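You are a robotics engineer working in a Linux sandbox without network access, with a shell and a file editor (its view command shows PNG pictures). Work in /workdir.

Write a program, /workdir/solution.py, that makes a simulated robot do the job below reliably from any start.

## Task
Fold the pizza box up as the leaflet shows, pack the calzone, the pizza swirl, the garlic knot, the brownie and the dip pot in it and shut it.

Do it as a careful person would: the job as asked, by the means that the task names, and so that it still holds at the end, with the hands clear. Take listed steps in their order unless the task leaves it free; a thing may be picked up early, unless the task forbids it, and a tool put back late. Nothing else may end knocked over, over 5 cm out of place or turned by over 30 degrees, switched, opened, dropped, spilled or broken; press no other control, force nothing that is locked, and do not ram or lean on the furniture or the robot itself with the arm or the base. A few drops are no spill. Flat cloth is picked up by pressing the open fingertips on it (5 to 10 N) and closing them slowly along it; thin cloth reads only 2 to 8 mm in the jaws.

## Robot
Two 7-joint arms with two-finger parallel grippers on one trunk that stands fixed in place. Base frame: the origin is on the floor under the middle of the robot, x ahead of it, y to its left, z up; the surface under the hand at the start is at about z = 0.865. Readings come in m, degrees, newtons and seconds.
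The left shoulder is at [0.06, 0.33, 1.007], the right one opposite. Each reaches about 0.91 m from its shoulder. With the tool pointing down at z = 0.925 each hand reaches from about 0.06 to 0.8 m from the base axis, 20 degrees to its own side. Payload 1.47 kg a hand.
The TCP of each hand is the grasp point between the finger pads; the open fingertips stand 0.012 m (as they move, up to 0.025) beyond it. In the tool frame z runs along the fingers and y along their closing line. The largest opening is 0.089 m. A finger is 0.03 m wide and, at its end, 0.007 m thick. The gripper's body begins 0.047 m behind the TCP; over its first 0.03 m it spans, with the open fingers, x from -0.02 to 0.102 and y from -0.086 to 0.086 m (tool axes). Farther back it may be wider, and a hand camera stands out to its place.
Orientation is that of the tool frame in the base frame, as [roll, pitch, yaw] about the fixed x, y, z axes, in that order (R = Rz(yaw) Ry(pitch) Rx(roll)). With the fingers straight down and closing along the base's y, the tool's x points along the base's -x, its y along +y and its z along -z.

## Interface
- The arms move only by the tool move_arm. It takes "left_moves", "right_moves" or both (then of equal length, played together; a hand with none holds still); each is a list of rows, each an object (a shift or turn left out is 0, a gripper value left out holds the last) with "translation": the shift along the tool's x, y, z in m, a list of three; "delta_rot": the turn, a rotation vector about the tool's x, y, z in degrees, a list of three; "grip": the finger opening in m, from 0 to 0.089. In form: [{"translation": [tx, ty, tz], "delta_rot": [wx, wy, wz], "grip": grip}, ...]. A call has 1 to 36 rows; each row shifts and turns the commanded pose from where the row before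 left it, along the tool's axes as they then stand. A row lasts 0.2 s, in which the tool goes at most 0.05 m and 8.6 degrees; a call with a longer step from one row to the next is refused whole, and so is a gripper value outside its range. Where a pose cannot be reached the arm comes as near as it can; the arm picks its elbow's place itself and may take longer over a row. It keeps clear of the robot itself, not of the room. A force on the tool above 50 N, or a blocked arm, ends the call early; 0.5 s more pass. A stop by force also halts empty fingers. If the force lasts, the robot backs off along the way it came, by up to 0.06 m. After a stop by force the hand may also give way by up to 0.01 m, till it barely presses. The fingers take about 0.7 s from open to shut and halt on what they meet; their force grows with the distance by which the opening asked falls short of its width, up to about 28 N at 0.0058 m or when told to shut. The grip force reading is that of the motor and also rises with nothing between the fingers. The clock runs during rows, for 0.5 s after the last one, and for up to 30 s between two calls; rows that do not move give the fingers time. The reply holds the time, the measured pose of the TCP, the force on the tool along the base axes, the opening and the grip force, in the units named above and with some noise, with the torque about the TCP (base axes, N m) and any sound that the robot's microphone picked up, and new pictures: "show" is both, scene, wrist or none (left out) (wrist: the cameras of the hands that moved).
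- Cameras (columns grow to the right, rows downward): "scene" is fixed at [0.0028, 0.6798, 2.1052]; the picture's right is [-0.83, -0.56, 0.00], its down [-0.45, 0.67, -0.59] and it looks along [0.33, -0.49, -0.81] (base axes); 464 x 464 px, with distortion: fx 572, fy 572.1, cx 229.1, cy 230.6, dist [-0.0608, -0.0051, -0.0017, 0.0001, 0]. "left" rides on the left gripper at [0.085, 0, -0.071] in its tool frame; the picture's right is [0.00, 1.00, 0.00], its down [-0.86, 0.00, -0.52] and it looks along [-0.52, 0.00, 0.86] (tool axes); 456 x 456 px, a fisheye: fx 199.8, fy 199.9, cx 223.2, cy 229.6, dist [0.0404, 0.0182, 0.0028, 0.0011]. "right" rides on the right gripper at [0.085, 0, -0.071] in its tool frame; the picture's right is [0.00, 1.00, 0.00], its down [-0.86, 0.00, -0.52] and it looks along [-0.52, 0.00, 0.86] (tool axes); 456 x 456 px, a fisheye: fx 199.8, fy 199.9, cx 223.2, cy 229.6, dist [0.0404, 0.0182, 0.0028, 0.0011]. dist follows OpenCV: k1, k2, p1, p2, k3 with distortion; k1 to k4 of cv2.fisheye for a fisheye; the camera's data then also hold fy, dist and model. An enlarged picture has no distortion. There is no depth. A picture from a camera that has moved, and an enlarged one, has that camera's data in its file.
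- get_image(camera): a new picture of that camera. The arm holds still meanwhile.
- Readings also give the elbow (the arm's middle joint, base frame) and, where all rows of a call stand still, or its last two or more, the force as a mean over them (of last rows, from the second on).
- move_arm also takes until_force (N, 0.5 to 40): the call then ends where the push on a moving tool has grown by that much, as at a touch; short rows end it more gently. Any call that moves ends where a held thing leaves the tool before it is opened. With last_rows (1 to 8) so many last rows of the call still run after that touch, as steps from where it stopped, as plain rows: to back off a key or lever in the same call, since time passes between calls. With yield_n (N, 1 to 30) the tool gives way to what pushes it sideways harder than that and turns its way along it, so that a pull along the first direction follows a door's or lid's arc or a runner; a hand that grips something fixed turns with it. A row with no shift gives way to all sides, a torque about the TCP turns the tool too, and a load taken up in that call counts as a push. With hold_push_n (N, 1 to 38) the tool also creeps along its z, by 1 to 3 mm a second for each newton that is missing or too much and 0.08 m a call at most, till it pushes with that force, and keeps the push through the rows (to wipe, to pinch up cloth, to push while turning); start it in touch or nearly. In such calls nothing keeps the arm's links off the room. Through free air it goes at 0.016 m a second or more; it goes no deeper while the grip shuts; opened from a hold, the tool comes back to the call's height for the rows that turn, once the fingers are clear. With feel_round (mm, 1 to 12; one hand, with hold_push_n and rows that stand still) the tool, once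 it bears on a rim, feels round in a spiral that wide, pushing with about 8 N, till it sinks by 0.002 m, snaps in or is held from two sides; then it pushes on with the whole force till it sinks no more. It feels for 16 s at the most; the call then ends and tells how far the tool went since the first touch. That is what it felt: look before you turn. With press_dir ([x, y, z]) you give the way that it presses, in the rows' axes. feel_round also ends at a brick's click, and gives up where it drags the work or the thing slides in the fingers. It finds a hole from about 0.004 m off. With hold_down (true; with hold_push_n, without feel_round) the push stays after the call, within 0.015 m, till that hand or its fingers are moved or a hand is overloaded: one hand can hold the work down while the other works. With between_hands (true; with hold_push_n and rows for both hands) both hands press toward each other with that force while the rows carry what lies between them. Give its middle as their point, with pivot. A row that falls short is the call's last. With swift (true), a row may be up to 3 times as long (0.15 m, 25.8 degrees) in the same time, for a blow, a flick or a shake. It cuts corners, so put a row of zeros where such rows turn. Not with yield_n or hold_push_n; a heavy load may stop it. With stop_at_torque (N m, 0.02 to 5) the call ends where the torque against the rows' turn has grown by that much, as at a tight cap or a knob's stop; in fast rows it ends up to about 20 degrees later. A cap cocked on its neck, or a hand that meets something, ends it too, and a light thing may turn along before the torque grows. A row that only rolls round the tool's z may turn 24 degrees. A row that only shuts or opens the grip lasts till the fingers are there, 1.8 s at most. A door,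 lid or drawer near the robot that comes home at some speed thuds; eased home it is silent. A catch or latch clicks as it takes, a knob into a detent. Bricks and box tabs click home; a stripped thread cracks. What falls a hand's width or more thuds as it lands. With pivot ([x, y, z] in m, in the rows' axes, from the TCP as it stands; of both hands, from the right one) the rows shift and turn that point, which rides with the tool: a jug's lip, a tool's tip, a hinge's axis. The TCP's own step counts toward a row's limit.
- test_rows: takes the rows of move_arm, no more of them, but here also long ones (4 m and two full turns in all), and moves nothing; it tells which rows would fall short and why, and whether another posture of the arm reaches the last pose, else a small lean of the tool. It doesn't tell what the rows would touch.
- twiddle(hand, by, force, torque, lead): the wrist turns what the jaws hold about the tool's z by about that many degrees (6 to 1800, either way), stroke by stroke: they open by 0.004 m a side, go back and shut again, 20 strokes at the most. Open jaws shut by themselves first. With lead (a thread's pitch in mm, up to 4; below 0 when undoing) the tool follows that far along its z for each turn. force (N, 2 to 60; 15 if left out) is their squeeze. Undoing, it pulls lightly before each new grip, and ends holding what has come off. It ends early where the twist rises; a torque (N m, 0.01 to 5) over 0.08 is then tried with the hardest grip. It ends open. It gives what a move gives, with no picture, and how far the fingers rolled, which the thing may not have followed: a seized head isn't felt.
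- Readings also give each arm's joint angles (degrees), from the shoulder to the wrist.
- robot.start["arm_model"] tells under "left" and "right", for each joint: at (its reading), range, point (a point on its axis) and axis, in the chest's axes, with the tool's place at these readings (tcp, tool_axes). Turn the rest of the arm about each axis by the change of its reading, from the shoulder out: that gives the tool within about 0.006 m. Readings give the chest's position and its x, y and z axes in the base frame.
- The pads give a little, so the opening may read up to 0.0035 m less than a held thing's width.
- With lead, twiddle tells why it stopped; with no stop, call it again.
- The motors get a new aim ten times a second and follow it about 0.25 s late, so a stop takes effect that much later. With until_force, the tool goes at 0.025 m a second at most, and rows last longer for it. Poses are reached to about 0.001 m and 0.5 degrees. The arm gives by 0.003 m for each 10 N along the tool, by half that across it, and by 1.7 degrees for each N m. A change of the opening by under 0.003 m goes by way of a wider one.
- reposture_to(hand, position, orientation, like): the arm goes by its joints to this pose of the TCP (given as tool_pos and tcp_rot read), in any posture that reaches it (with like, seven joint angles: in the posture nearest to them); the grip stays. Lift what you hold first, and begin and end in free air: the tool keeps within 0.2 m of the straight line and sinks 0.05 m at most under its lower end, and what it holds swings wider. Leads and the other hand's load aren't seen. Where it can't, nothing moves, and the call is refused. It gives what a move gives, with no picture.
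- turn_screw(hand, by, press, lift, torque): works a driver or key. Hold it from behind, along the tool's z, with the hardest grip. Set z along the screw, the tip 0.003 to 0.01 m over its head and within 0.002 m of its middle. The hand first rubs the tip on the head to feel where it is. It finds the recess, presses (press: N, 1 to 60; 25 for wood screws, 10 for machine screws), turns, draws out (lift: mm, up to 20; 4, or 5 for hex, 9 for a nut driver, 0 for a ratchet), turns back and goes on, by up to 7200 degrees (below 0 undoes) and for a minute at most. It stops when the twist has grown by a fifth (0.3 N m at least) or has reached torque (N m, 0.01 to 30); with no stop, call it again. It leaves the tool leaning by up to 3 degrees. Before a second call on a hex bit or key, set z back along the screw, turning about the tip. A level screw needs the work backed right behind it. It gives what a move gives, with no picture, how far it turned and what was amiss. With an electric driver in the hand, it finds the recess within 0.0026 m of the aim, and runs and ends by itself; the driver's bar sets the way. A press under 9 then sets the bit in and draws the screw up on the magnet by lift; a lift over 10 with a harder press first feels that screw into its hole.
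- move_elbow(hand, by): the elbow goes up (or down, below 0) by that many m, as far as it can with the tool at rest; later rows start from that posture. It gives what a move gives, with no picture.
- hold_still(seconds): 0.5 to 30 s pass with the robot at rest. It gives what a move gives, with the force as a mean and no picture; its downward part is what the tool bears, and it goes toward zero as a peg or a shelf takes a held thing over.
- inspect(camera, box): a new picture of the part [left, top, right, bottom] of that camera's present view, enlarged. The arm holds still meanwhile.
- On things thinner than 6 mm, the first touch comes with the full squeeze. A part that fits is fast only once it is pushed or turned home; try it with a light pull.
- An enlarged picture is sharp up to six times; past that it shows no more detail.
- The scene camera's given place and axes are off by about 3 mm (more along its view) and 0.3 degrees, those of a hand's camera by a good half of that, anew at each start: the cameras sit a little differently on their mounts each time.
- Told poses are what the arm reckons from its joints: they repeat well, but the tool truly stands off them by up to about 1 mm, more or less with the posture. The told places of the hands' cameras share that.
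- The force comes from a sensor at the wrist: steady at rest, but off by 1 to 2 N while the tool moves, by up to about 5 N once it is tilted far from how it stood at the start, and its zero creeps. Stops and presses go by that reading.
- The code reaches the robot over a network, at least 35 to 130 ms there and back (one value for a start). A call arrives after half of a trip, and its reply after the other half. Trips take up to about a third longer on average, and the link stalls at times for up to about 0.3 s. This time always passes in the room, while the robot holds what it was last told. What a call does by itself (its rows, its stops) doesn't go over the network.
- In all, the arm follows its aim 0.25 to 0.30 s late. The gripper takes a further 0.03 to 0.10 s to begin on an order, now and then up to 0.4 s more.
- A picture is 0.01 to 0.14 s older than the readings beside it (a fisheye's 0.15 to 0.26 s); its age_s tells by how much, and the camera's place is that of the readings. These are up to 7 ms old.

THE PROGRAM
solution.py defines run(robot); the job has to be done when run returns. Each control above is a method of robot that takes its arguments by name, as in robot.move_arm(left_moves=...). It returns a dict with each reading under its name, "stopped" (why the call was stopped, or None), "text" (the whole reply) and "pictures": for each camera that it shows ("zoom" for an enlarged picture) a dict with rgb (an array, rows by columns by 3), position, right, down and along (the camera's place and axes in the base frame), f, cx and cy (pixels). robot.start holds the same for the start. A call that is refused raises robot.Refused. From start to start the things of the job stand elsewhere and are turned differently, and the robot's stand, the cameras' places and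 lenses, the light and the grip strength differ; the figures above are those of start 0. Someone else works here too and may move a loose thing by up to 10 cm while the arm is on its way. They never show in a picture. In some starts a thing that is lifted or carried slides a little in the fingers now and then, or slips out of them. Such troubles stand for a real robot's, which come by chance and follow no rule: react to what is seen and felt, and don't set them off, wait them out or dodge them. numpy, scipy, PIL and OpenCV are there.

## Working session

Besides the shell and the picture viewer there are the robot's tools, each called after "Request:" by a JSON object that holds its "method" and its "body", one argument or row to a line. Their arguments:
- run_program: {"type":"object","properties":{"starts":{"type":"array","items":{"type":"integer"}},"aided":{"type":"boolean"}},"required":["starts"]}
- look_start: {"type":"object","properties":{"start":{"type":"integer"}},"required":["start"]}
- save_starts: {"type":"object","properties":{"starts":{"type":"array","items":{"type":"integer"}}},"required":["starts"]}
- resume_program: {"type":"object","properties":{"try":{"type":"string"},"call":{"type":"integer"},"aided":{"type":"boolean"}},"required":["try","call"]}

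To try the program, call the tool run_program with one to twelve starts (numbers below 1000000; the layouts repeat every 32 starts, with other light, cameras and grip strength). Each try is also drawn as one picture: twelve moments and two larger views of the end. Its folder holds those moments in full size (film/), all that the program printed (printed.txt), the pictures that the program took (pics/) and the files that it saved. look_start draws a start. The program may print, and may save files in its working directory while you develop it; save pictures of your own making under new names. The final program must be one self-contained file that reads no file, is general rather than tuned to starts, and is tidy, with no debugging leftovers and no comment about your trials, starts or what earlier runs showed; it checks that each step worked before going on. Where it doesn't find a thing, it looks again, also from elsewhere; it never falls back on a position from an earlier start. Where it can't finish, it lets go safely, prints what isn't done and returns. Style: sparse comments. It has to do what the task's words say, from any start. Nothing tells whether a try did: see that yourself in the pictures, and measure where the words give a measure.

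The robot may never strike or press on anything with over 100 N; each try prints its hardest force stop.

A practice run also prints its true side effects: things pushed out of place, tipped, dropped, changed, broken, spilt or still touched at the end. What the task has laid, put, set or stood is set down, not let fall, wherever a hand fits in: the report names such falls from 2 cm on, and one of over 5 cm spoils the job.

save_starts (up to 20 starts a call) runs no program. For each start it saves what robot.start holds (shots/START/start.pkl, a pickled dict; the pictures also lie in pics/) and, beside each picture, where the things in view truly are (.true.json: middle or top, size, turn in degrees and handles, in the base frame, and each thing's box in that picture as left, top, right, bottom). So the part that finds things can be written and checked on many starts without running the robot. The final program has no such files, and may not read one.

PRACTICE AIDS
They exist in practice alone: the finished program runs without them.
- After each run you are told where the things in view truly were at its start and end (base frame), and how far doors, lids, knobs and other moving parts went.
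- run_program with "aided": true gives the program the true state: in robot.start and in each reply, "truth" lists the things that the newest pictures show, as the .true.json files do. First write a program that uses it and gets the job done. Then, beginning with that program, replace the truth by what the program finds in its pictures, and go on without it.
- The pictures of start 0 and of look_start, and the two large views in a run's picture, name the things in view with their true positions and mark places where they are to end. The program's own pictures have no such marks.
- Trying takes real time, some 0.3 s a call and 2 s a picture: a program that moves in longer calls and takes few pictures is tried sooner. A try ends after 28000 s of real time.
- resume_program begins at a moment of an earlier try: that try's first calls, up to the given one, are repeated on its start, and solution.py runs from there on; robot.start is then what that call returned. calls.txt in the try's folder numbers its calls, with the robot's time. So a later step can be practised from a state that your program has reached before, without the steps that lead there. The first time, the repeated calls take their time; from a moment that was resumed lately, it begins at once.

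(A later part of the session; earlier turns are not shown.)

```bash
cd /workdir && cat src/a_base.py src/b_model.py src/d_arms.py
```

```text
"""Fold a flat pizza box, pack it and shut it.

Lengths are in mm and angles in degrees. The box frame has its origin on the table under the
middle of the box's floor, X toward the lid, Y to the left and Z up.
"""
import re
from collections import namedtuple

import cv2
import numpy as np
from scipy.optimize import least_squares
from scipy.spatial.transform import Rotation

LEFT, RIGHT = 1, -1
ARM = {LEFT: 'left', RIGHT: 'right'}
TABLE = 865.0
X, Y, Z = np.eye(3)


class Failed(Exception):
    pass


def vec(*v):
    return np.array(v, float)


def unit(v):
    return np.asarray(v, float) / (np.linalg.norm(v, axis=-1, keepdims=True) + 1e-12)


def sin(a):
    return np.sin(np.radians(a))


def cos(a):
    return np.cos(np.radians(a))


def rot(axis, angle):
    return Rotation.from_rotvec(unit(axis) * np.radians(angle)).as_matrix()


def to_world(pose, points):
    """Points of a frame that lies on the table at pose (x, y, yaw), in the base frame."""
    return np.asarray(points, float) @ rot(Z, pose[2]).T + vec(pose[0], pose[1], TABLE)


def to_local(pose, points):
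    return (np.asarray(points, float) - vec(pose[0], pose[1], TABLE)) @ rot(Z, pose[2])


# ---------------------------------------------------------------- the box's shape

def blank():
    """name: (parent, a point of the hinge, direction away from it, outline that begins and ends at the hinge)."""
    def across(x0, x1, y0, y1):
        return [(x0, y0), (x1, y1), (x1, -y1), (x0, -y0)]

    panels = {
        'floor': (None, (0, 0), (1, 0), across(-91.6, 91.6, 86.5, 86.5)),
        'front': ('floor', (-91.6, 0), (-1, 0), across(-91.6, -139.6, 87.5, 87.5)),
        'rim': ('front', (-139.6, 0), (-1, 0), across(-139.6, -146.5, 83, 83)),
        'inner': ('rim', (-146.5, 0), (-1, 0), across(-146.5, -192, 83, 81)),
        'back': ('floor', (91.6, 0), (1, 0), across(91.6, 140.3, 86.5, 86.5)),
        'lid': ('back', (140.3, 0), (1, 0), across(140.3, 312, 82.2, 82.2)),
        'flap': ('lid', (312, 0), (1, 0), across(312, 352, 77, 65.5)),
    }
    for s, side in ARM.items():
        def mirrored(*points):
            return [(x, s * y) for x, y in points]

        panels[f'{side} side'] = ('floor', (0, s * 86.5), (0, s), mirrored(
            (-88.2, 86.5), (-88.2, 134.5), (88.2, 134.5), (88.2, 86.5)))
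        panels[f'{side} front ear'] = (f'{side} side', (-88.2, 0), (-1, 0), mirrored(
            (-88.2, 88.5), (-147.5, 88.5), (-147.5, 122), (-128, 132.5), (-88.2, 132.5)))
        panels[f'{side} back ear'] = (f'{side} side', (88.2, 0), (1, 0), mirrored(
            (88.2, 88.5), (143.5, 88.5), (143.5, 122), (125, 132.5), (88.2, 132.5)))
        panels[f'{side} wing'] = ('lid', (0, s * 82.2), (0, s), mirrored(
            (147, 82.2), (155, 99), (170, 113), (192, 122), (290, 122), (306, 82.2)))
    return panels


PANELS = blank()
HINGED_SIDES = {'front': (1,), 'rim': (1,), 'back': (1,), 'lid': (0, 1, 2),
                'left side': (0, 2), 'right side': (0, 2)}


def fold(angles):
    """Each panel's rotation and shift from the flat blank into the box frame."""
    placed = {}
    for name, (parent, hinge, away, _) in PANELS.items():
        R0, t0 = placed.get(parent, (np.eye(3), np.zeros(3)))
        R, p = rot(np.cross(vec(*away, 0), Z), angles.get(name, 0)), vec(*hinge, 1.5)
        placed[name] = R0 @ R, R0 @ (p - R @ p) + t0
    return placed


def flat_pieces(name, length=26):
    """A panel's edges as short pieces: five points, the outward normal, and the face (0: the hinge's outside)."""
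    outline = np.array(PANELS[name][3], float)
    pieces = []
    for i, (a, b) in enumerate(zip(outline, np.roll(outline, -1, 0))):
        if i in HINGED_SIDES.get(name, ()) or np.linalg.norm(b - a) < 10:
            continue
        out = unit([(b - a)[1], -(b - a)[0]])
        out *= np.sign(out @ (a - outline.mean(0)))
        n = int(np.ceil(np.linalg.norm(b - a) / length))
        for k in range(n):
            line = a + (b - a) * ((k + np.linspace(.1, .9, 5)) / n)[:, None]
            if i == len(outline) - 1:
                pieces.append((np.c_[line + out, [0] * 5], vec(*out, 0), 0))
            else:
                pieces += [(np.c_[line, [1.5 + 1.5 * face] * 5], vec(*out, 0), face) for face in (1, -1)]
    return [np.array(column) for column in zip(*pieces)]


PIECES = {name: flat_pieces(name) for name in PANELS if name != 'floor'}


def covered(placed, eye, points, own=None):
    """Which points a panel hides from the eye."""
    hidden = np.zeros(len(points), bool)
    for name, (R, t) in placed.items():
        if name == own:
            continue
        a, b = (eye - t) @ R - vec(0, 0, 1.5), (points - t) @ R - vec(0, 0, 1.5)
        share = a[2] / (a[2] - b[:, 2] + 1e-9)
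        hit = a[:2] + share[:, None] * (b[:, :2] - a[:2])
        corners = np.array(PANELS[name][3], float)
        along, rel = np.roll(corners, -1, 0) - corners, hit[:, None] - corners
        turn = along[:, 0] * rel[..., 1] - along[:, 1] * rel[..., 0]
        hidden |= (share > 0) & (share < 1) & ((turn > 0).all(1) | (turn < 0).all(1))
    return hidden


def visible_edges(angles, eye, names=None):
    """The edge pieces that an eye in the box frame sees, and their outward normals."""
    placed, points, normals = fold(angles), [], []
    for name, (line, out, face) in PIECES.items():
        if names and name not in names:
            continue
        R, t = placed[name]
        line, out = line @ R.T + t, out @ R.T
        sight = unit(eye - line[:, 2])
        facing = sight @ R[:, 2]
        seen = np.where(face == 0, (facing < 0) & (angles.get(name, 0) > 45),
                        (face * facing > 0) | ((sight * out).sum(1) > .1))
        seen &= ~covered(placed, eye, line[:, 2], name)
        points.append(line[seen])
        normals.append(out[seen])
    return np.concatenate(points), np.concatenate(normals)


# ---------------------------------------------------------------- the arms

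NARROW_SIDE = (-15.2, 0, 0)
REACH = 628


def attitude(yaw, lean_x, lean_y):
    """The fingers down and turned by yaw, with the hand's body then leaning toward x and y."""
    return Rotation.from_rotvec(np.radians([-lean_y, lean_x, 0])).as_matrix() @ rot(Z, yaw) @ np.diag([-1., 1, -1])


def attitude_of(R, hand):
    up = -R[:, 2]
    lean = unit(up[:2]) * np.degrees(np.arccos(np.clip(up[2], -1, 1)))
    level = R @ np.diag([-1., 1, -1])
    level = (attitude(0, *lean) @ np.diag([-1., 1, -1])).T @ level
    yaw, lowest = np.degrees(np.arctan2(level[1, 0], level[0, 0])), -35 if hand == LEFT else -335
    return vec((yaw - lowest) % 360 + lowest, *lean)


def shoulder(hand):
    return vec(60, 330 * hand, 1007)


def stretch(hand, tcp, R):
    """The distance from the shoulder to the wrist."""
    back = tcp - 247 * R[:, 2] - shoulder(hand)
    return np.linalg.norm(back - 76 * unit(back - (back @ R[:, 2]) * R[:, 2]))


Aim = namedtuple('Aim', 'tcp att gap rows')


def within_reach(hand, point, att, spot):
    """The attitude, leaning toward the shoulder as far as it takes to bring a spot of the tool to the point."""
    home = vec(0, *unit((shoulder(hand) - point)[:2]))
    for lean in range(40):
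        R = attitude(*(att + lean * home))
        if stretch(hand, point - R @ spot, R) < REACH:
            break
    return att + lean * home


class At:
    """A waypoint in the box frame for a spot of the fingertips (off, in tool axes from their middle).

    The fingertips' lowest corner stays at or above floor. A rigid waypoint keeps its attitude
    even at the end of the arm's reach.
    """

    def __init__(self, point, att, gap=0, off=(0, 0, 0), rows=1, floor=-np.inf, rigid=False):
        self.point, self.att, self.gap, self.off = vec(*point), vec(*att), gap, vec(*off)
        self.rows, self.floor, self.rigid = rows, floor, rigid

    def resolve(self, hand, frame):
        point, spot = to_world(frame, self.point), fingertip(self.gap) * Z + self.off
        att = vec(self.att[0] + frame[2], *(rot(Z, frame[2]) @ vec(*self.att[1:], 0))[:2])
        if not self.rigid:
            att = within_reach(hand, point, att, spot)
        R = attitude(*att)
        lowest = (point - R @ self.off)[2] - 15.2 * abs(R[2, 0]) - (self.gap / 2 + 6.5) * abs(R[2, 1])
        return Aim(point - R @ spot + Z * max(0, TABLE + self.floor - lowest), att, self.gap, self.rows)


class Arms:
    def __init__(self, robot):
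        self.robot, self.now = robot, robot.start
        self.frame = vec(0, 0, 0)
        self.aims, self.passed, self.pressing = {}, {}, set()
        for hand in ARM:
            self.settle(hand)

    def read(self, hand, what):
        return np.array(self.now[f'{ARM[hand]}_{what}'], float)

    def tool(self, hand):
        R = Rotation.from_euler('xyz', self.read(hand, 'tcp_rot'), degrees=True).as_matrix()
        return self.read(hand, 'tool_pos') * 1000, R

    def gap(self, hand):
        return float(self.read(hand, 'finger_gap')) * 1000

    def tip(self, hand, off=(0, 0, 0)):
        tcp, R = self.tool(hand)
        return to_local(self.frame, tcp + R @ (vec(0, 0, fingertip(self.gap(hand))) + off))

    def settle(self, hand):
        """Go on from where the hand really is."""
        tcp, R = self.tool(hand)
        self.aims[hand] = Aim(tcp, attitude_of(R, hand), None, 1)

    def rows(self, hand, way, step):
        last, rows = self.aims[hand], []
        tcp, R = last.tcp, attitude(*last.att)
        for index, aim in enumerate(way):
            aim = aim.resolve(hand, self.frame) if isinstance(aim, At) else aim
            shift, turn = aim.tcp - last.tcp, aim.att - last.att
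            n = max(aim.rows, int(np.ceil(max(np.linalg.norm(shift) / step, np.linalg.norm(turn) / 7.5) - 1e-6)))
            for share in np.arange(1, n + 1) / n:
                here = Aim(last.tcp + shift * share, last.att + turn * share, aim.gap, 1)
                R1 = attitude(*here.att)
                row = {'translation': (R.T @ (here.tcp - tcp) / 1000).tolist(),
                       'delta_rot': np.degrees(Rotation.from_matrix(R.T @ R1).as_rotvec()).tolist()}
                if aim.gap is not None:
                    row['grip'] = min(aim.gap / 1000, .089)
                rows.append((row, here, index))
                tcp, R = here.tcp, R1
            last = aim
        return rows

    def move(self, ways, step=45, **options):
        """Play waypoints for one hand or both. Returns why the robot stopped early, if it did."""
        for hand in ways:
            if hand in self.pressing:
                self.pressing.discard(hand)
                self.settle(hand)
                self.move({hand: [self.aims[hand]._replace(tcp=self.aims[hand].tcp + 25 * Z, rows=2)]})
                self.settle(hand)
            free = np.linalg.norm(self.read(hand, 'force')) < 1.5
            if free and np.linalg.norm(self.tool(hand)[0] - self.aims[hand].tcp) > 2:
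                self.settle(hand)
        plans = {hand: self.rows(hand, way, step) for hand, way in ways.items()}
        count = max(map(len, plans.values()))
        for plan in plans.values():
            plan += [({}, *plan[-1][1:])] * (count - len(plan))
        for i in range(0, count, 36):
            moves = {f'{ARM[hand]}_moves': [row for row, _, _ in plan[i:i + 36]] for hand, plan in plans.items()}
            self.now = self.robot.move_arm(**moves, **options)
            for hand, plan in plans.items():
                self.aims[hand] = plan[i:i + 36][-1][1]
            stopped = self.now['stopped']
            astray = 'out of reach' in self.now['text'] and any(
                np.linalg.norm(self.tool(hand)[0] - self.aims[hand].tcp) > 12 for hand in plans)
            if stopped or astray:
                row = re.search(r'in row (\d+)', stopped or '')
                for hand, plan in plans.items():
                    self.settle(hand)
                    self.passed[hand] = plan[min(i + int(row[1]) - 1, count - 1) if row else i][2]
                if stopped and ('left the tool' in stopped or 'until_force' in options):
                    return stopped
                raise Failed(stopped or 'a pose was out of reach')
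        return None

    def go(self, hand, *way, **options):
        return self.move({hand: way}, **options)

    def insist(self, hand, way):
        """Go through the waypoints even where the robot stops because something slips in the fingers."""
        way = list(way)
        for _ in range(len(way) + 3):
            if not self.go(hand, *way):
                return
            del way[:self.passed[hand]]

    def rise(self, hand, height):
        """The aim straight above the hand at which its fingertips are at least that high."""
        aim, spot = self.aims[hand], fingertip(self.gap(hand)) * Z
        tip = aim.tcp + attitude(*aim.att) @ spot
        tip[2] = max(tip[2] + 25 * (hand in self.pressing), TABLE + height)
        att = within_reach(hand, tip, aim.att, spot)
        return Aim(tip - attitude(*att) @ spot, att, None, 1)

    def over(self, hand, point, height):
        """Up to height, across, and down to the waypoint."""
        above = At((*point.point[:2], max(point.point[2], height)), point.att, point.gap, point.off)
        return [self.rise(hand, height), above, point]

    def press(self, hand, force, bias=(0, 0)):
        """Bear down and keep the push; the slant toward the shoulder cancels the arm's sideways give."""
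        tcp, R = self.tool(hand)
        way = .4 * vec(*unit((shoulder(hand) - tcp)[:2]), 0) - Z + rot(Z, self.frame[2]) @ vec(*bias, 0)
        self.now = self.robot.move_arm(**{f'{ARM[hand]}_moves': [{}] * 4}, hold_push_n=force, hold_down=True,
                                       press_dir=(R.T @ unit(way)).tolist())
        self.settle(hand)
        self.pressing.add(hand)

    def wait(self, seconds):
        self.now = self.robot.hold_still(seconds=seconds)
```

```bash
cd /workdir && cat src/e_job.py
```

```text
# ---------------------------------------------------------------- the job

BOARD = 12
SLOTS = {'calzone': (4, 0), 'pizza swirl': (55, -36), 'garlic knot': (-45, -36), 'brownie': (-45, 36), 'dip pot': (55, 36)}


def sided(hand, lean_x=0, lean_out=0):
    """Jaws closing along X, the camera on the hand's own side."""
    return 270 * hand, lean_x, lean_out * hand


def lid_point(angle, along, above, y):
    """A point of the lid while it stands in line with the back wall."""
    return 91.6 + along * cos(angle) - above * sin(angle), y, 1.5 + along * sin(angle) + above * cos(angle)


class Job:
    def __init__(self, robot):
        self.robot, self.arms = robot, Arms(robot)
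        self.angles, self.views, self.food = {}, [], {}
        self.white, self.mounts = {}, {hand: np.zeros(6) for hand in ARM}

    # Looking

    def view(self, hand, picture=None):
        arms = self.arms
        picture = picture or self.robot.get_image(camera=ARM[hand])['pictures'][ARM[hand]]
        view = View(picture, [(*arms.tool(h), arms.gap(h)) for h in ARM], self.white.get(hand))
        view.mount(self.mounts[hand], arms.tool(hand)[1])
        self.white[hand] = view.white
        return view

    def stand_back(self, x=20, height=165):
        arms = self.arms
        arms.move({hand: arms.over(hand, At((x, 115 * hand, height), sided(hand, 0, 4)), height) for hand in ARM})

    def look(self, *hinges, x=20, height=165):
        """Find the box anew with both hand cameras, and the angles of the hinges (name, least, most)."""
        arms = self.arms
        for more, span in ((0, 14), (0, 130), (60, 200)):
            if span != 130:
                self.stand_back(x, height + more)
                self.views = [self.view(hand) for hand in ARM]
            pose, match = fit_pose(self.views, self.angles, arms.frame, span, span / 4)
            for name, low, high in hinges:
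                self.angles[name] = fit_hinge(self.views, self.angles, pose, name, low, high)[0]
            pose, match = fit_pose(self.views, self.angles, pose, 3, 1)
            if match > .42:
                arms.frame = pose
                return match
        raise Failed('the box is not to be seen')

    def survey(self):
        arms = self.arms
        self.views = [self.view(hand, self.robot.start['pictures'][ARM[hand]]) for hand in ARM]
        arms.frame = fit_pose(self.views[1:], {}, vec(480, -180, 0), 200, 45)[0]
        shots = []
        for _ in range(4):
            earlier = [(hand, view, arms.tool(hand)[1], fit_pose([view], {}, arms.frame)[0])
                       for hand, view in zip(ARM, self.views)]
            before = arms.frame
            self.look()
            shots = earlier + [(hand, view, arms.tool(hand)[1], fit_pose([view], {}, arms.frame)[0])
                               for hand, view in zip(ARM, self.views)]
            if np.abs(arms.frame - before).max() < 9:
                break
            arms.move({hand: [At((0, 125 * hand, 180), (180 * hand, 0, 4 * hand))] for hand in ARM})
            self.views = [self.view(hand) for hand in ARM]
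        arms.frame, self.mounts = calibrate(shots)
        lane = find_lane([view for _, view, _, _ in shots], arms.frame)
        if lane is None:
            raise Failed("the table's edge is not to be seen")
        self.front_edge, self.right_edge, self.lane_end = lane

    # Folding

    def hold_and_reach(self, worker, start, hold_x, force, bias=0):
        """The other hand pins the card down at hold_x while the worker goes to its start."""
        arms, holder = self.arms, -worker
        pin = [At((hold_x, 36 * holder, z), sided(holder, 0, 22), floor=6, rows=rows) for z, rows in ((24, 1), (0, 3))]
        arms.move({holder: arms.over(holder, pin[0], 100) + pin[1:], worker: arms.over(worker, start, 100)})
        arms.press(holder, force, (0, bias * worker))

    def crease(self, hand, x, hinge, width, top, dip, hold_x):
        """Catch a flat panel by its edge, turn it over past upright, and let it spring back."""
        arms = self.arms

        def at(out, z, rows=1):
            return At((x, hand * (hinge + out), z), sided(hand, -6), 0, NARROW_SIDE, rows)

        def face(angle):
            r = width - 7
            return r * cos(angle) + 1.5 * sin(angle), 1.5 + r * sin(angle) - 1.5 * cos(angle)

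        self.hold_and_reach(hand, at(width + 7, 20), hold_x, 28, .15)
        arms.go(hand, at(width + 7, 6, 3))
        touched = arms.go(hand, at(width + 7, -4), until_force=3, step=2)
        z, r = arms.tip(hand, NARROW_SIDE)[2] if touched else 0, width - 9.5
        arms.go(hand, at(r, z, 8), *[at(r * cos(a), z + r * sin(a), 2) for a in range(6, 61, 6)])
        z = arms.tip(hand, NARROW_SIDE)[2] - 2.5
        out, down = face(top)
        arms.go(hand, at(15, z, 3), at(6, z + 1, 2), *[at(*face(a), 2) for a in [*range(100, top, 10), top]],
                at(out + .2 * dip, down - dip, 4))
        arms.wait(8)
        arms.go(hand, *[at(*face(a), 2) for a in range(top, 60, -10)], at(24, 70))

    def raise_side(self, hand):
        name, ears = f'{ARM[hand]} side', [f'{ARM[hand]} {end} ear' for end in ('front', 'back')]
        self.crease(hand, -10, 86.5, 48, 150, 17, -10)
        self.angles.update({name: 92, **{ear: -37 for ear in ears}})
        self.look((name, 0, 120), *[(ear, -60, 20) for ear in ears])
        return self.angles[name] > 80

    def slide(self, target):
        """Carry the box over the table by its right side wall."""
        arms, start = self.arms, self.arms.frame.copy()
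        if (np.abs(target - start) < (14, 14, 5)).all():
            return True

        def at(z, gap, rows=3):
            return At((0, -86.5, z), (-180, -8, 0), gap, rows=rows, rigid=True)

        arms.move({RIGHT: arms.over(RIGHT, at(70, 36), 120), LEFT: [At((-30, 230, 200), sided(LEFT, 0, 10))]})
        arms.go(RIGHT, at(26, 36), at(26, 0, 4))
        if arms.gap(RIGHT) > 1.2:
            way = []
            for share in np.linspace(0, 1, 13):
                arms.frame = start + (target - start) * (share ** 1.5, share ** .7, share ** .7)
                way.append(at(27, 0, 2).resolve(RIGHT, arms.frame))
            arms.go(RIGHT, *way, at(26, 0, 2))
        arms.go(RIGHT, at(26, 36, 4), at(80, 36))
        self.look()
        return (np.abs(target - arms.frame) < (14, 14, 5)).all()

    def fold_ear(self, hand, end, hold):
        arms, name = self.arms, f"{ARM[hand]} {'back' if end > 0 else 'front'} ear"

        def at(out, inward, lean=20, z=15, rows=2):
            ahead = np.interp(inward, (5, 35), (14, -6)) if end < 0 and hand == RIGHT else -6
            return At((end * (88.2 + out), hand * (86.5 - inward), z), sided(hand, ahead, lean), rows=rows, floor=6)

        if hold:
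            self.hold_and_reach(hand, at(48, -64), 0, 15)
        else:
            arms.go(hand, *arms.over(hand, at(48, -64), 70))
        arms.go(hand, at(48, -40), at(51, -20), at(51, 0), at(45, 16), at(34, 27), at(18, 35), at(0, 42, 5),
                at(-18, 44, 5, 11), at(-27, 31, 5, 11, 3))
        arms.wait(4 if end > 0 else 1.5)
        arms.go(hand, at(-20, 45, 5), at(25, 45, 5, rows=3), at(25, 45, 5, 70))
        self.angles[name] = 88
        return name

    def fold_ears(self, hand):
        ears = [self.fold_ear(hand, 1, True), self.fold_ear(hand, -1, False)]
        self.look((f'{ARM[hand]} side', 70, 110), *[(ear, -50, 130) for ear in ears])
        return all(self.angles[ear] > 70 for ear in ears)

    def square_sides(self):
        arms = self.arms

        def at(hand, y, z, rows=1):
            return At((-40, hand * y, z), sided(hand, -6), 0, NARROW_SIDE, rows)

        arms.move({hand: arms.over(hand, at(hand, 108, 36), 80) for hand in ARM})
        arms.move({hand: [at(hand, 86.5, 36, 8), at(hand, 86.5, 36), at(hand, 104, 36, 6), at(hand, 104, 80)] for hand in ARM})
        sides = [f'{side} side' for side in ARM.values()]
        self.look(*[(side, 70, 110) for side in sides], *[(f'{side} front ear', 60, 120) for side in ARM.values()])
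        return all(self.angles[side] > 86 for side in sides)

    def roll_front(self):
        arms, hand, y = self.arms, LEFT, 18

        def back(x, z, rows):
            return At((x, y, z), sided(hand, -10, 16), 0, (0, 13.3 * hand, -20), rows)

        def tip(x, z, rows=2):
            return At((x, y, z), sided(hand, 0, 12), 0, (0, 6.5 * hand, 0), rows)

        def jaw(x, z, gap, lean=0):
            return At((x, y, z), sided(hand, lean, 10), gap, (0, hand * gap / 2, 0), 3)

        def over_wall(x, z, gap=0, rows=3):
            return At((x, y, z), sided(hand, 0, 8), gap, rows=rows)

        self.hold_and_reach(hand, back(-208, 30, 1), 60, 22)
        arms.go(hand, back(-202, 1.5, 3), back(-187, 1.5, 6),
                *[back(-91.6 - 95.5 * cos(a), 1.5 + 95.5 * sin(a), 2) for a in (4, 8, 12, 16, 22, 28, 34, 40, 46, 54, 62, 70)])
        arms.go(hand, tip(-110, 80), tip(-94, 84, 3),
                *[tip(-88 + 37 * sin(a) - 3 * cos(a), 51 + 36 * cos(a)) for a in range(15, 91, 15)])
        arms.insist(hand, [jaw(-54, 51, 0, 8), jaw(-54, 51, 20, 8), jaw(-54, 51, 46, 8), jaw(-54, 43, 46, 8),
                         jaw(-54, 33, 44, 6), jaw(-57, 23, 40, 3), jaw(-63, 16, 33), jaw(-66, 12, 29), jaw(-70, 12, 24),
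                         jaw(-74, 13, 20), jaw(-79, 14, 15), jaw(-84, 15, 10), jaw(-88, 15, 0)])
        arms.go(hand, over_wall(-88, 15, 30, 6), over_wall(-88, 70, 30), over_wall(-86, 70, 0, 4), over_wall(-86, 60))
        arms.go(hand, over_wall(-86, 40, rows=1), until_force=15)
        arms.go(hand, over_wall(-86, 70))
        self.angles.update(front=89, rim=84, inner=95)
        self.look(('front', 0, 100), ('rim', 0, 100), ('inner', 0, 100))
        return self.angles['front'] > 84

    def fold_wing(self, hand):
        name = f'{ARM[hand]} wing'
        self.crease(hand, 215, 82.2, 40, 155, 0, 200)
        self.angles[name] = 88
        self.look((name, 0, 120), x=110)
        return self.angles[name] > 80

    def raise_lid(self):
        """The right hand lifts the lid by its wing; the left one then turns the flap in."""
        arms = self.arms
        lean = np.interp(arms.frame[0], (440, 530), (24, 2))

        def wing(angle, gap=0, above=22, rows=2):
            return At(lid_point(angle, 115, above, -82.2), (-180, lean - angle, 0), gap, rows=rows, rigid=True)

        def flap(angle, y=52, gap=0, rows=2):
            point = lid_point(88, 220.4, 0, y) + 30 * vec(cos(88 + angle), 0, sin(88 + angle))
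            return At(point, (272 - angle, 0, 85), gap, rows=rows, rigid=True)

        self.hold_and_reach(RIGHT, wing(0, 30, 60), 10, 20)
        arms.go(RIGHT, wing(0, 30, rows=3), wing(0, rows=4))
        arms.go(RIGHT, *[wing(a) for a in (5, *range(10, 81, 10), 88)])
        arms.go(LEFT, *arms.over(LEFT, flap(0, 130, 50), 200))
        arms.go(LEFT, flap(0, 52, 50, 4), flap(0, rows=5))
        arms.go(LEFT, *[flap(a) for a in (*range(10, 71, 10), 76, 82, 88)])
        arms.wait(6)
        arms.go(LEFT, *[flap(a) for a in (80, 70, 60, 52)], flap(52, 52, 30, 3), flap(52, 130, 30, 3))
        arms.go(RIGHT, *[wing(a) for a in (80, 70, 60, 50, 42)], wing(42, 30, rows=4), wing(42, 30, 70, 3))
        self.angles.update(back=30, lid=0, flap=50)
        self.look(('back', 0, 70), ('lid', -20, 30), ('flap', 0, 100), height=200)
        return self.angles['flap'] > 35

    def place(self, out, room):
        """A pose square to the table, at least so far in from its front edge and so far from other things."""
        x = np.clip(425, self.front_edge + out, self.front_edge + 160)
        return vec(x, min(max(-175, self.right_edge + 215), self.lane_end - room), 0)

    # Packing

    def spy(self, hand, middle, support=BOARD, span=150):
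        """Note the food that a hand's camera shows round a point of the base frame."""
        view = self.view(hand)
        window = (max(middle[0] - span, self.front_edge - 10), min(middle[0] + span, self.front_edge + 330),
                  middle[1] - span, middle[1] + span)
        found = find_food(view, window, support)
        self.food.update(found)
        return view, found

    def search(self, name):
        arms = self.arms
        self.park(RIGHT)
        for y in (self.lane_end + 170, arms.frame[1] + 30, self.lane_end + 340, self.lane_end + 40):
            spot = vec(self.front_edge + 50, y, TABLE + 185)
            arms.go(LEFT, arms.rise(LEFT, 150), At(to_local(arms.frame, spot), (180, 0, 0), 80))
            if name in self.spy(LEFT, spot + 100 * X, span=260)[1]:
                return
        raise Failed(f'the {name} is not to be seen')

    def park(self, hand, beyond=0):
        spot = (-10, -235, 200) if hand == RIGHT else (-60, max(beyond, 0) + 310, 220)
        if np.linalg.norm(self.arms.tip(hand) - spot) > 60:
            self.arms.go(hand, self.arms.rise(hand, 150), At(spot, (180 * hand, 0, 0), 60))

    def grasp_yaw(self, name):
        """The hand's yaw (box frame, near 180) at which its fingers have the most room beside a food."""
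        frame, food = self.arms.frame, FOODS[name]
        middle = to_local(frame, self.food[name].point)
        others = [to_local(frame, seen.point) for other, seen in self.food.items() if other != name]
        period = 180 if food.length > food.width else 90 if food.shape > 2 else 15
        first = (self.food[name].yaw - frame[2]) % period if period > 15 else 0

        def merit(yaw):
            pads = [middle + rot(Z, yaw) @ vec(x, y * (food.width / 2 + 14), 0) for x in (-12, 12) for y in (-1, 1)]
            gaps = [np.linalg.norm((pad - other)[:2]) - 30 for pad in pads for other in others]
            gaps += [abs(np.abs(pad[:2]).max() - 87) - 9 for pad in pads]
            return min(*gaps, 5) - abs(yaw - 180) / 30

        return max(90 + (np.arange(first, 180, period) - 90) % 180, key=merit)

    def aim_at(self, hand, name):
        """Look from straight above and from over the jaws. Gives the food's foot and the hand's attitude."""
        arms, food = self.arms, FOODS[name]
        for _ in range(4):
            att = (self.grasp_yaw(name) - 360 * (hand == RIGHT), 0, 0)
            rough = to_local(arms.frame, self.food[name].point)
            arms.go(hand, arms.rise(hand, 90), At((*rough[:2], 105), att, food.width + 30, (85, 0, 0)))
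            above, first = self.spy(hand, self.food[name].point)
            if name not in first:
                break
            att = (self.grasp_yaw(name) - 360 * (hand == RIGHT), 0, 0)
            rough = to_local(arms.frame, first[name].point)
            arms.go(hand, At((*rough[:2], 72), att, food.width + 30))
            aslant, second = self.spy(hand, first[name].point, span=90)
            if name in second:
                point, miss = crossing(above.eye, first[name].point, aslant.eye, second[name].point)
                foot = to_local(arms.frame, point) - food.height * Z
                turned = (first[name].yaw - second[name].yaw + 45) % 90 - 45 if food.shape > 2 else 0
                if miss < 5 and -8 < foot[2] < 28 and abs(turned) < 15:
                    return foot, att
        self.food.pop(name)
        return None

    def holds(self, hand):
        return self.arms.read(hand, 'finger_force') > .7

    def pick(self, hand, name, foot, att):
        """Close on a food in small steps, no harder than it takes to lift it."""
        arms, food = self.arms, FOODS[name]
        low, wide = max(foot[2], 0) + 4, food.width + 13

        def at(z, gap, rows=2):
            return At((*foot[:2], z), att, gap, rows=rows)

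        arms.go(hand, at(low + 28, wide))
        if arms.go(hand, at(low, wide), until_force=3, step=4):
            low = arms.tip(hand)[2] + 3
            if low > foot[2] + 14:
                arms.go(hand, at(75, wide))
                return None
        gap = food.width - food.squeeze
        arms.insist(hand, [at(low, g) for g in gap + 3.3 * np.arange(4, -1, -1)])
        if arms.read(hand, 'finger_force') < 1.5:
            gap -= 3.3
            arms.insist(hand, [at(low, gap)])
        if self.holds(hand):
            return low - max(foot[2], 0), gap
        arms.go(hand, at(low, wide, 3), at(75, wide))
        return None

    def pack(self, name):
        arms, food = self.arms, FOODS[name]
        if name not in self.food:
            self.search(name)
        slot, start = vec(*SLOTS[name], 3), to_local(arms.frame, self.food[name].point)
        hand = min(ARM, key=lambda h: max(560, *[np.linalg.norm((to_world(arms.frame, p) - shoulder(h))[:2]) - 60 * h
                                                 for p in (start, slot)]) - h)
        self.park(-hand, start[1])
        aimed = self.aim_at(hand, name)
        held = aimed and self.pick(hand, name, *aimed)
        if not held:
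            return False
        (foot, att), (grip_height, gap) = aimed, held
        turned = sided(hand) if food.length > food.width else (180 * hand, 0, 0)

        def at(point, z, att=turned, gap=gap, rows=1):
            return At((*point[:2], z + grip_height), att, gap, rows=rows)

        def carry(*way, **options):
            arms.go(hand, *way, **options)
            return self.holds(hand)

        outside = np.abs(foot[:2]).max() > 100
        gate = slot + (foot - slot) * min(1, (135 - slot[1]) / max(foot[1] - slot[1], 1e-6))
        safe = carry(at(foot, max(foot[2], 0) + 10, att, rows=3)) and carry(at(foot, 41, att), at(gate, 41), step=28)
        if safe and outside:
            self.glance(hand)
            safe = carry(at(gate, 55, rows=2), at(slot, 55), step=25)
        safe = safe and carry(at(slot, 30, rows=2))
        if safe:
            arms.go(hand, at(slot, 2.5), until_force=3, step=4)
            z = arms.tip(hand)[2] - grip_height
            arms.insist(hand, [at(slot, z + 1, gap=food.width + 7, rows=4), at(slot, 70, gap=food.width + 7, rows=4)])
        else:
            arms.insist(hand, [arms.rise(hand, 90)])
        self.food.pop(name)
        return self.lies_in_box(hand, name) and safe

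    def glance(self, hand):
        """Check with one camera, from where it is, that the box has not been moved."""
        views = [self.view(hand)]
        pose, match = fit_pose(views, self.angles, self.arms.frame, 6, 2)
        if match < .4:
            pose, match = fit_pose(views, self.angles, self.arms.frame, 130, 32)
        if match >= .4 and np.abs(pose - self.arms.frame).max() > 3:
            self.arms.frame = pose

    def lies_in_box(self, hand, name):
        """Whether a food lies where neither the flap nor the wings will meet it."""
        arms, food = self.arms, FOODS[name]
        arms.go(hand, arms.rise(hand, 110), At((-70, 0, 125), (180 * hand, 0, 0), 80))
        self.glance(hand)
        seen = self.spy(hand, arms.frame, 3)[1].get(name)
        if seen is None:
            return False
        x, y, _ = to_local(arms.frame, seen.point)
        half = np.abs(rot(Z, seen.yaw - arms.frame[2])[:2, :2]) @ (food.length - food.width, 0) / 2 + food.width / 2
        return x - half[0] > -74 and x + half[0] < 88 and abs(y) + half[1] < 77

    # Shutting

    def shut(self):
        """The right hand draws the lid over; the left one holds the box and then tucks the flap in."""
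        arms, y = self.arms, -30

        def wall(z, gap, rows=3):
            return At((-88.2, 25 + .47 * z, z), (90, 0, 25), gap, rows=rows, rigid=True)

        def hook(angle, out=0):
            point = vec(*lid_point(angle, 220.4, -1.5, y)) + out * X
            return At(point, (-180, -8 * (90 - angle) / 60, -10), 0, (-15.2, 0, -18), 2)

        def top(angle, along, rows=2):
            point = 91.6 - along * cos(angle) + 1.5 * sin(angle), y, 50.2 + along * sin(angle) + 1.5 * cos(angle)
            return At(point, (-180, 0, -12), 0, NARROW_SIDE, rows)

        def stop(x, z):
            return At((x, 0, z), (0, -25, 0), 70, NARROW_SIDE, 3)

        def tuck(x, z):
            return At((x, 20, z), (0, -10, 20), 0, NARROW_SIDE, 3)

        rest = int(self.angles['back'])
        arms.move({LEFT: arms.over(LEFT, wall(80, 22), 130), RIGHT: [arms.rise(RIGHT, 200), hook(75, 60)]})
        arms.go(LEFT, wall(32, 22), wall(32, 0))
        arms.go(RIGHT, *arms.over(RIGHT, hook(rest, 25), 200), *[hook(a) for a in np.linspace(rest, 86, 8)], top(88, 140))
        arms.wait(3)
        arms.go(RIGHT, *[top(t, 140, 1) for t in (98, 108, 118)])
        arms.insist(LEFT, [wall(32, 22), wall(75, 22), At((-150, 40, 80), (0, -15, 15), 70), stop(-110, 35), stop(-93.5, 35)])
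        arms.go(RIGHT, *[top(t, 140, 1) for t in (108, 98)], top(85, 110), top(70, 105), top(60, 100), top(50, 95),
                top(42, 90), top(36, 85), top(30, 80), top(25, 65, 3), top(20, 50, 3))
        arms.go(LEFT, stop(-122, 40), tuck(-125, 80), *[tuck(*p) for p in ((-108, 80), (-104, 78), (-97, 71), (-88, 63), (-76, 57))])
        arms.go(RIGHT, top(24, 70, 3), *[top(t, 80, 3) for t in (18, 12, 6)], top(2, 80))
        arms.go(LEFT, tuck(-110, 62), tuck(-130, 120))
        arms.go(RIGHT, top(-1.5, 80, 3))
        arms.wait(6)
        arms.go(RIGHT, top(10, 80, 6), top(40, 95, 3))
        self.angles.update(back=88, lid=92, flap=86)
        self.look(('back', 60, 95), ('lid', 0, 100), height=200)
        return self.angles['back'] + self.angles['lid'] > 174

    def steps(self):
        return [
            ('raise the right side', lambda: self.raise_side(RIGHT)),
            ('make room on the left', lambda: self.slide(self.place(40, 180))),
            ('raise the left side', lambda: self.raise_side(LEFT)),
            ('turn the left ears in', lambda: self.fold_ears(LEFT)),
            ('turn the right ears in', lambda: self.fold_ears(RIGHT)),
            ("bring the front wall to the table's edge", lambda: self.slide(self.place(40, 115))),
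            ('square the sides', self.square_sides),
            ('roll the front wall over', self.roll_front),
            ('crease the right wing', lambda: self.fold_wing(RIGHT)),
            ('crease the left wing', lambda: self.fold_wing(LEFT)),
            ('slide the box onto the table', lambda: self.slide(self.place(108, 115))),
            ('raise the lid and turn its flap in', self.raise_lid),
            *[(f'pack the {name}', lambda name=name: self.pack(name)) for name in FOODS],
            ('shut the lid', self.shut),
        ]
```

```bash
cd /workdir && cat src/c_vision.py src/c_wfood.py
```

```text
# ---------------------------------------------------------------- pictures

class View:
    """A picture, its camera, and the hands that may stand in the way."""

    def __init__(self, picture, hands=(), white=None):
        self.cam, self.hands, self.blurs = picture, hands, {}
        self.mount(np.zeros(6), np.eye(3))
        self.rgb = np.asarray(picture['rgb'], np.float32)
        r, g, b = np.log(self.rgb + 8).transpose(2, 0, 1)
        self.tones = np.dstack([(r + g + b) / 3, 3 * (r - b), 3 * (g - (r + b) / 2)])
        # The gripper's white body, low in a hand camera's picture, shows the colour cast.
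        self.white = np.median(self.tones[375:430, 170:280], (0, 1)) if white is None else white
        self.tones -= self.white

    def mount(self, error, tool):
        """Correct the told place of the camera by a shift and a turn, both in the tool's axes."""
        turn = Rotation.from_rotvec(tool @ np.radians(error[3:])).as_matrix()
        self.eye = vec(*self.cam['position']) * 1000 + tool @ error[:3]
        self.axes = np.array([self.cam[k] for k in ('right', 'down', 'along')], float) @ turn.T

    def project(self, points):
        c = self.cam
        x, y, z = np.moveaxis((points - self.eye) @ self.axes.T, -1, 0)
        if c.get('model') == 'fisheye':
            r = np.hypot(x, y) + 1e-9
            t = np.arctan2(r, z)
            scale = t * np.polyval([*c['dist'][::-1], 1], t * t) / r
        else:
            scale = 1 / np.maximum(z, 1e-3)
        return np.stack([c['f'] * x * scale + c['cx'], c.get('fy', c['f']) * y * scale + c['cy']], -1) - .5

    def pixels_per_mm(self, point):
        return self.cam['f'] / np.linalg.norm(point - self.eye)

    def sees(self, points):
        uv, (h, w) = self.project(points), self.rgb.shape[:2]
        free = (uv > 3).all(-1) & (uv < (w - 4, h - 4)).all(-1)
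        if self.cam.get('model') == 'fisheye':
            free &= np.linalg.norm(uv - (self.cam['cx'], self.cam['cy']), axis=-1) < .49 * w
        for tcp, R, gap in self.hands:
            a, b = (self.eye - tcp) @ R, (points - tcp) @ R
            for low, high in hand_boxes(gap):
                if not ((a > low) & (a < high)).all():
                    t0, t1 = (low - a) / (b - a + 1e-9), (high - a) / (b - a + 1e-9)
                    enter, leave = np.minimum(t0, t1).max(-1), np.maximum(t0, t1).min(-1)
                    free &= ~((enter < leave) & (leave > 0) & (enter < 1))
        return free

    def sample(self, image, uv):
        flat = uv.reshape(-1, 2).astype(np.float32)
        grid = np.resize(flat, (-(-len(flat) // 1024), 1024, 2))
        got = cv2.remap(image, grid, None, cv2.INTER_LINEAR, borderMode=cv2.BORDER_REPLICATE)
        return got.reshape(grid.shape[0] * 1024, -1)[:len(flat)].reshape(*uv.shape[:-1], -1)

    def blurred(self, sigma):
        key = round(sigma, 1)
        if key not in self.blurs:
            self.blurs[key] = cv2.GaussianBlur(self.tones, (0, 0), key)
        return self.blurs[key]

    def match(self, pieces, reach):
        """How much pieces (..., n, 3) look like edges of card, from the tones reach mm to either side."""
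        px = max(.7, reach * self.pixels_per_mm(pieces.reshape(-1, 3).mean(0)))
        uv, image = self.project(pieces), self.blurred(.6 * px)
        side = unit(uv[..., -1:, :] - uv[..., :1, :])[..., ::-1] * (px, -px)
        a, b = self.sample(image, uv + side).mean(-2), self.sample(image, uv - side).mean(-2)
        step = ((a - b) ** 2).sum(-1)
        return step / (step + .1 ** 2) * np.maximum(card_like(a), card_like(b))

    def plan(self, z, x0, x1, y0, y1, step):
        """The tones of a level plane on a grid (rows along x), with the grid and what of it is seen."""
        gx, gy = np.meshgrid(np.arange(x0, x1, step), np.arange(y0, y1, step), indexing='ij')
        grid = np.dstack([gx, gy, np.full_like(gx, z)])
        return self.sample(self.tones, self.project(grid)), grid, self.sees(grid)


def hand_boxes(gap):
    """A hand's rough shape, as boxes in its tool frame."""
    inner, tip = gap / 2, fingertip(gap)
    boxes = [((-22, -56, -140), (35, 56, -47)), ((-58, -48, -330), (48, 48, -85)), ((70, -22, -110), (115, 22, -74))]
    for s in (1, -1):
        for y0, y1, z0, z1 in ((inner - 1, inner + 15, tip - 45, tip + 2), (inner, max(54, inner + 32), -50, tip - 42)):
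            boxes.append(((-17, min(s * y0, s * y1), z0), (17, max(s * y0, s * y1), z1)))
    return np.array(boxes, float)


def fingertip(gap):
    """How far the fingertips stand beyond the TCP."""
    return np.sqrt(55 ** 2 - (gap / 2 - 9) ** 2) - 30


def card_like(tones):
    return np.exp(-((tones[..., 1] - .14) / .3) ** 2) * np.clip(2 * tones[..., 0] + 2.6, 0, 1)


def pose_scores(views, angles, pose, trials, reach):
    total, count = np.zeros(len(trials)), 0
    for view in views:
        pieces, _ = visible_edges(angles, to_local(pose, view.eye))
        pieces = pieces[view.sees(to_world(pose, pieces[:, 2]))]
        if reach > 3:
            pieces = pieces[:, ::4]
        for i in range(0, len(trials) * bool(len(pieces)), 2000):
            x, y, yaw = trials[i:i + 2000].T[..., None, None]
            px, py, pz = np.moveaxis(pieces, -1, 0)
            moved = np.stack([x + px * cos(yaw) - py * sin(yaw), y + px * sin(yaw) + py * cos(yaw),
                              TABLE + pz + 0 * x], -1)
            total[i:i + 2000] += view.match(moved, reach).sum(1)
        count += len(pieces)
    return total / max(count, 1)


def fit_pose(views, angles, pose, span=12, turn=4):
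    """The pose within span and turn of the given one whose edges match best, and how well they do."""
    step = min(span / 4, 8)
    while True:
        shifts, turns = np.arange(-span, span + .01, step), np.arange(-turn, turn + .01, min(step / 3, turn))
        trials = pose + np.stack(np.meshgrid(shifts, shifts, turns), -1).reshape(-1, 3)
        scores = pose_scores(views, angles, pose, trials, max(step, 1))
        pose = trials[scores.argmax()]
        if step < .5:
            return pose, scores.max()
        span, turn, step = 1.5 * step, step / 2, step / 2


def fit_hinge(views, angles, pose, name, low, high):
    """The angle at which a panel's own edges match best, and how well they do."""
    def score(angle):
        found = []
        for view in views:
            pieces = to_world(pose, visible_edges({**angles, name: angle}, to_local(pose, view.eye), [name])[0])
            pieces = pieces[view.sees(pieces[:, 2])]
            if len(pieces):
                found += list(view.match(pieces, 1))
        return sum(found) / (len(found) + 3)

    best = max(np.arange(low, high + 1, 2.), key=score)
    best = max(best + np.arange(-1.5, 2, .5), key=score)
    return best, score(best)


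def edge_marks(view, pose):
    """Where the flat blank's upper outline really runs in a picture: points, their pixels, and the normals there."""
    pieces, out = visible_edges({}, to_local(pose, view.eye))
    keep = (pieces[:, 2, 2] > 2) & view.sees(to_world(pose, pieces[:, 2]))
    keep &= ~covered(fold({}), vec(0, 0, 900), pieces[:, 2] * (1, 1, 0) + 6 * out)
    pieces, out = pieces[keep], out[keep]
    uv = view.project(to_world(pose, pieces))
    normal = unit(uv[:, -1] - uv[:, 0])[:, ::-1] * (1, -1)
    normal *= np.sign(((view.project(to_world(pose, pieces[:, 2] + out)) - uv[:, 2]) * normal).sum(1))[:, None]
    shifts = np.arange(-3.5, 3.6, .1)
    profile = view.sample(view.blurred(.7), uv[:, None] + shifts[:, None, None] * normal[:, None, None])[..., 0].mean(2)
    drop = profile[:, :-14] - profile[:, 14:]
    clear = drop.max(1) > .04
    return pieces[clear, 2], (uv[:, 2] + shifts[7 + drop.argmax(1), None] * normal)[clear], normal[clear]


def calibrate(shots):
    """Each hand camera's mounting error, from pictures (hand, view, tool axes, rough pose) of the blank at rest."""
    marks = [edge_marks(view, pose) for _, view, _, pose in shots]
    spread = np.tile([1.6, 1.6, 2.2, .17, .17, .17], 2)

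    def misses(x):
        errors, out = {LEFT: x[3:9], RIGHT: x[9:]}, [x[3:] / spread]
        for (hand, view, tool, _), (points, uv, normal) in zip(shots, marks):
            view.mount(errors[hand], tool)
            out.append(((view.project(to_world(x[:3], points)) - uv) * normal).sum(1))
        return np.concatenate(out)

    x = least_squares(misses, np.r_[shots[-1][3], np.zeros(12)], loss='soft_l1', f_scale=.6, x_scale='jac').x
    return x[:3], {LEFT: x[3:9], RIGHT: x[9:]}


def find_lane(views, pose):
    """The table's front and right edges, and the y at which other things begin to the left of the box."""
    step, window = 2, (pose[0] - 330, pose[0] + 260, pose[1] - 400, pose[1] + 480)
    warm, weight = 0, 0
    for view in views:
        tones, grid, seen = view.plan(TABLE, *window, step)
        share = seen / np.linalg.norm(grid - view.eye, axis=-1) ** 6
        warm, weight = warm + tones[..., 1] * share, weight + share
    warm = cv2.GaussianBlur((warm / (weight + 1e-30)).astype(np.float32), (0, 0), 1.2)
    wood = cv2.morphologyEx((warm > .29).astype(np.uint8), cv2.MORPH_OPEN, np.ones((5, 5)))
    count, labels, stats, _ = cv2.connectedComponentsWithStats(wood)
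    table = np.isin(labels, 1 + np.flatnonzero(stats[1:, cv2.CC_STAT_AREA] * step ** 2 > 3000))
    rows, columns = np.flatnonzero(table.sum(1) * step > 120), np.flatnonzero(table.sum(0) * step > 80)
    if not len(rows) or not len(columns):
        return None
    front, right = grid[rows[0], 0, 0], grid[0, columns[0], 1]
    things = table & (warm > .75) & (grid[..., 0] < front + 420)
    busy = np.flatnonzero(things.sum(0) * step > 8)
    return front, right, grid[0, busy[0] if len(busy) else -1, 1]


# ---------------------------------------------------------------- the food

Food = namedtuple('Food', 'length width height shape tone spread squeeze')
FOODS = {
    'calzone': Food(70, 41, 15, 2.6, (-.3, 1.72, .15, .02), (.6, .62, .2, .09), 7),
    'pizza swirl': Food(48, 48, 16, 2, (-.42, 1.8, -.06, .1), (.55, .6, .19, .12), 7),
    'garlic knot': Food(43, 43, 14, 2, (-.22, 1.36, .21, .02), (.5, .34, .15, .09), 7),
    'brownie': Food(42, 42, 19, 8, (-.76, .2, -.26, .02), (.38, .52, .12, .2), 7),
    'dip pot': Food(47, 47, 22, 2, (-.45, 0, 1, .1), (.7, .55, .6, .5), 4),
}
Sighting = namedtuple('Sighting', 'point yaw match')


def beyond_outline(food, yaw, dx, dy):
    """About how far points lie outside a food's outline, and past which of its four sides."""
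    u, v = (dx * cos(yaw) + dy * sin(yaw)) / food.length, (dy * cos(yaw) - dx * sin(yaw)) / food.width
    out = ((np.abs(u) ** food.shape + np.abs(v) ** food.shape) ** (1 / food.shape) - .5) * food.width
    return out, 2 * (u > v) + (u > -v)


def outline_score(like, food, yaw, step):
    """How well each place fits a food: alike inside its outline, and less so past each side."""
    ticks = np.arange(-int(44 / step), int(44 / step) + 1) * step
    out, sides = beyond_outline(food, yaw, ticks[:, None], ticks)
    slope = -out * np.exp(-(out / 3.5) ** 2)
    score = cv2.filter2D(like, -1, (out < -2) / (out < -2).sum())
    for side in range(4):
        inner, outer = np.maximum(slope, 0) * (sides == side), np.maximum(-slope, 0) * (sides == side)
        drop = np.maximum(cv2.filter2D(like, -1, inner / inner.sum() - outer / outer.sum()), 0)
        score *= (drop / (drop + .15)) ** .25
    return score


def fit_outline(like, grid, food, middle, yaws):
    """The middle and yaw, near a rough middle, that part the food best from what is round it."""
    near = np.linalg.norm(grid - middle, axis=-1) < food.length / 2 + 22
    like, (dx, dy, _) = like[near], (grid[near] - middle).T

    def contrast(x, y, yaw):
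        out = beyond_outline(food, yaw, dx - x, dy - y)[0]
        inside = np.clip(.5 - out / 3, 0, 1)
        ring = np.clip(.5 - (out - 8) / 3, 0, 1) - inside
        return like @ (inside / inside.sum() - ring / ring.sum())

    best = max(((0, 0, yaw) for yaw in yaws), key=lambda p: contrast(*p))
    for size in (2, 2, 1, 1, .5):
        steps = np.stack(np.meshgrid(*[(0, -size, size)] * 3), -1).reshape(-1, 3) * (1, 1, 3)
        best = max(best + steps, key=lambda p: contrast(*p))
    return middle + (*best[:2], 0), best[2]


def find_food(view, window, support, step=1.5):
    """name: sighting, for each food that shows in the window (x0, x1, y0, y1) if it lies at that height."""
    tones, grid, seen = view.plan(TABLE + support + 17, *window, step)
    tones = cv2.GaussianBlur(tones, (0, 0), 1 / step)
    green = cv2.GaussianBlur(tones[..., 2], (0, 0), 2.5 / step)
    speckle = np.sqrt(cv2.GaussianBlur((tones[..., 2] - green) ** 2, (0, 0), 3 / step))
    features = np.dstack([tones[..., :2], green, speckle])
    fits = {}
    for name, food in FOODS.items():
        like = seen / (1 + (((features - food.tone) / food.spread) ** 2).sum(-1) ** 2)
        yaws = range(0, 180 if food.length > food.width else 90 if food.shape > 2 else 1, 15)
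        fits[name] = np.max([outline_score(like.astype(np.float32), food, yaw, step) for yaw in yaws], 0), like, yaws
    found, free = {}, seen.copy()
    while fits:
        name = max(fits, key=lambda n: (fits[n][0] * free).max())
        score, like, yaws = fits.pop(name)
        best = np.unravel_index((score * free).argmax(), free.shape)
        if (score * free)[best] < .36:
            break
        middle, yaw = fit_outline(like, grid, FOODS[name], grid[best], yaws)
        found[name] = Sighting(at_height(view.eye, middle, support + FOODS[name].height), yaw, score[best])
        free &= np.linalg.norm(grid - middle, axis=-1) > 36
    return found


def at_height(eye, point, z):
    """Where the line of sight through a point is z above the table."""
    return eye + (point - eye) * (TABLE + z - eye[2]) / (point[2] - eye[2])


def crossing(eye_a, point_a, eye_b, point_b):
    """The point of the first line of sight that is nearest to the second, and how far the two miss each other."""
    a, b = np.linalg.lstsq(np.c_[point_a - eye_a, eye_b - point_b], eye_b - eye_a, rcond=None)[0]
    on_a, on_b = eye_a + a * (point_a - eye_a), eye_b + b * (point_b - eye_b)
    return on_a, np.linalg.norm(on_a - on_b)
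```

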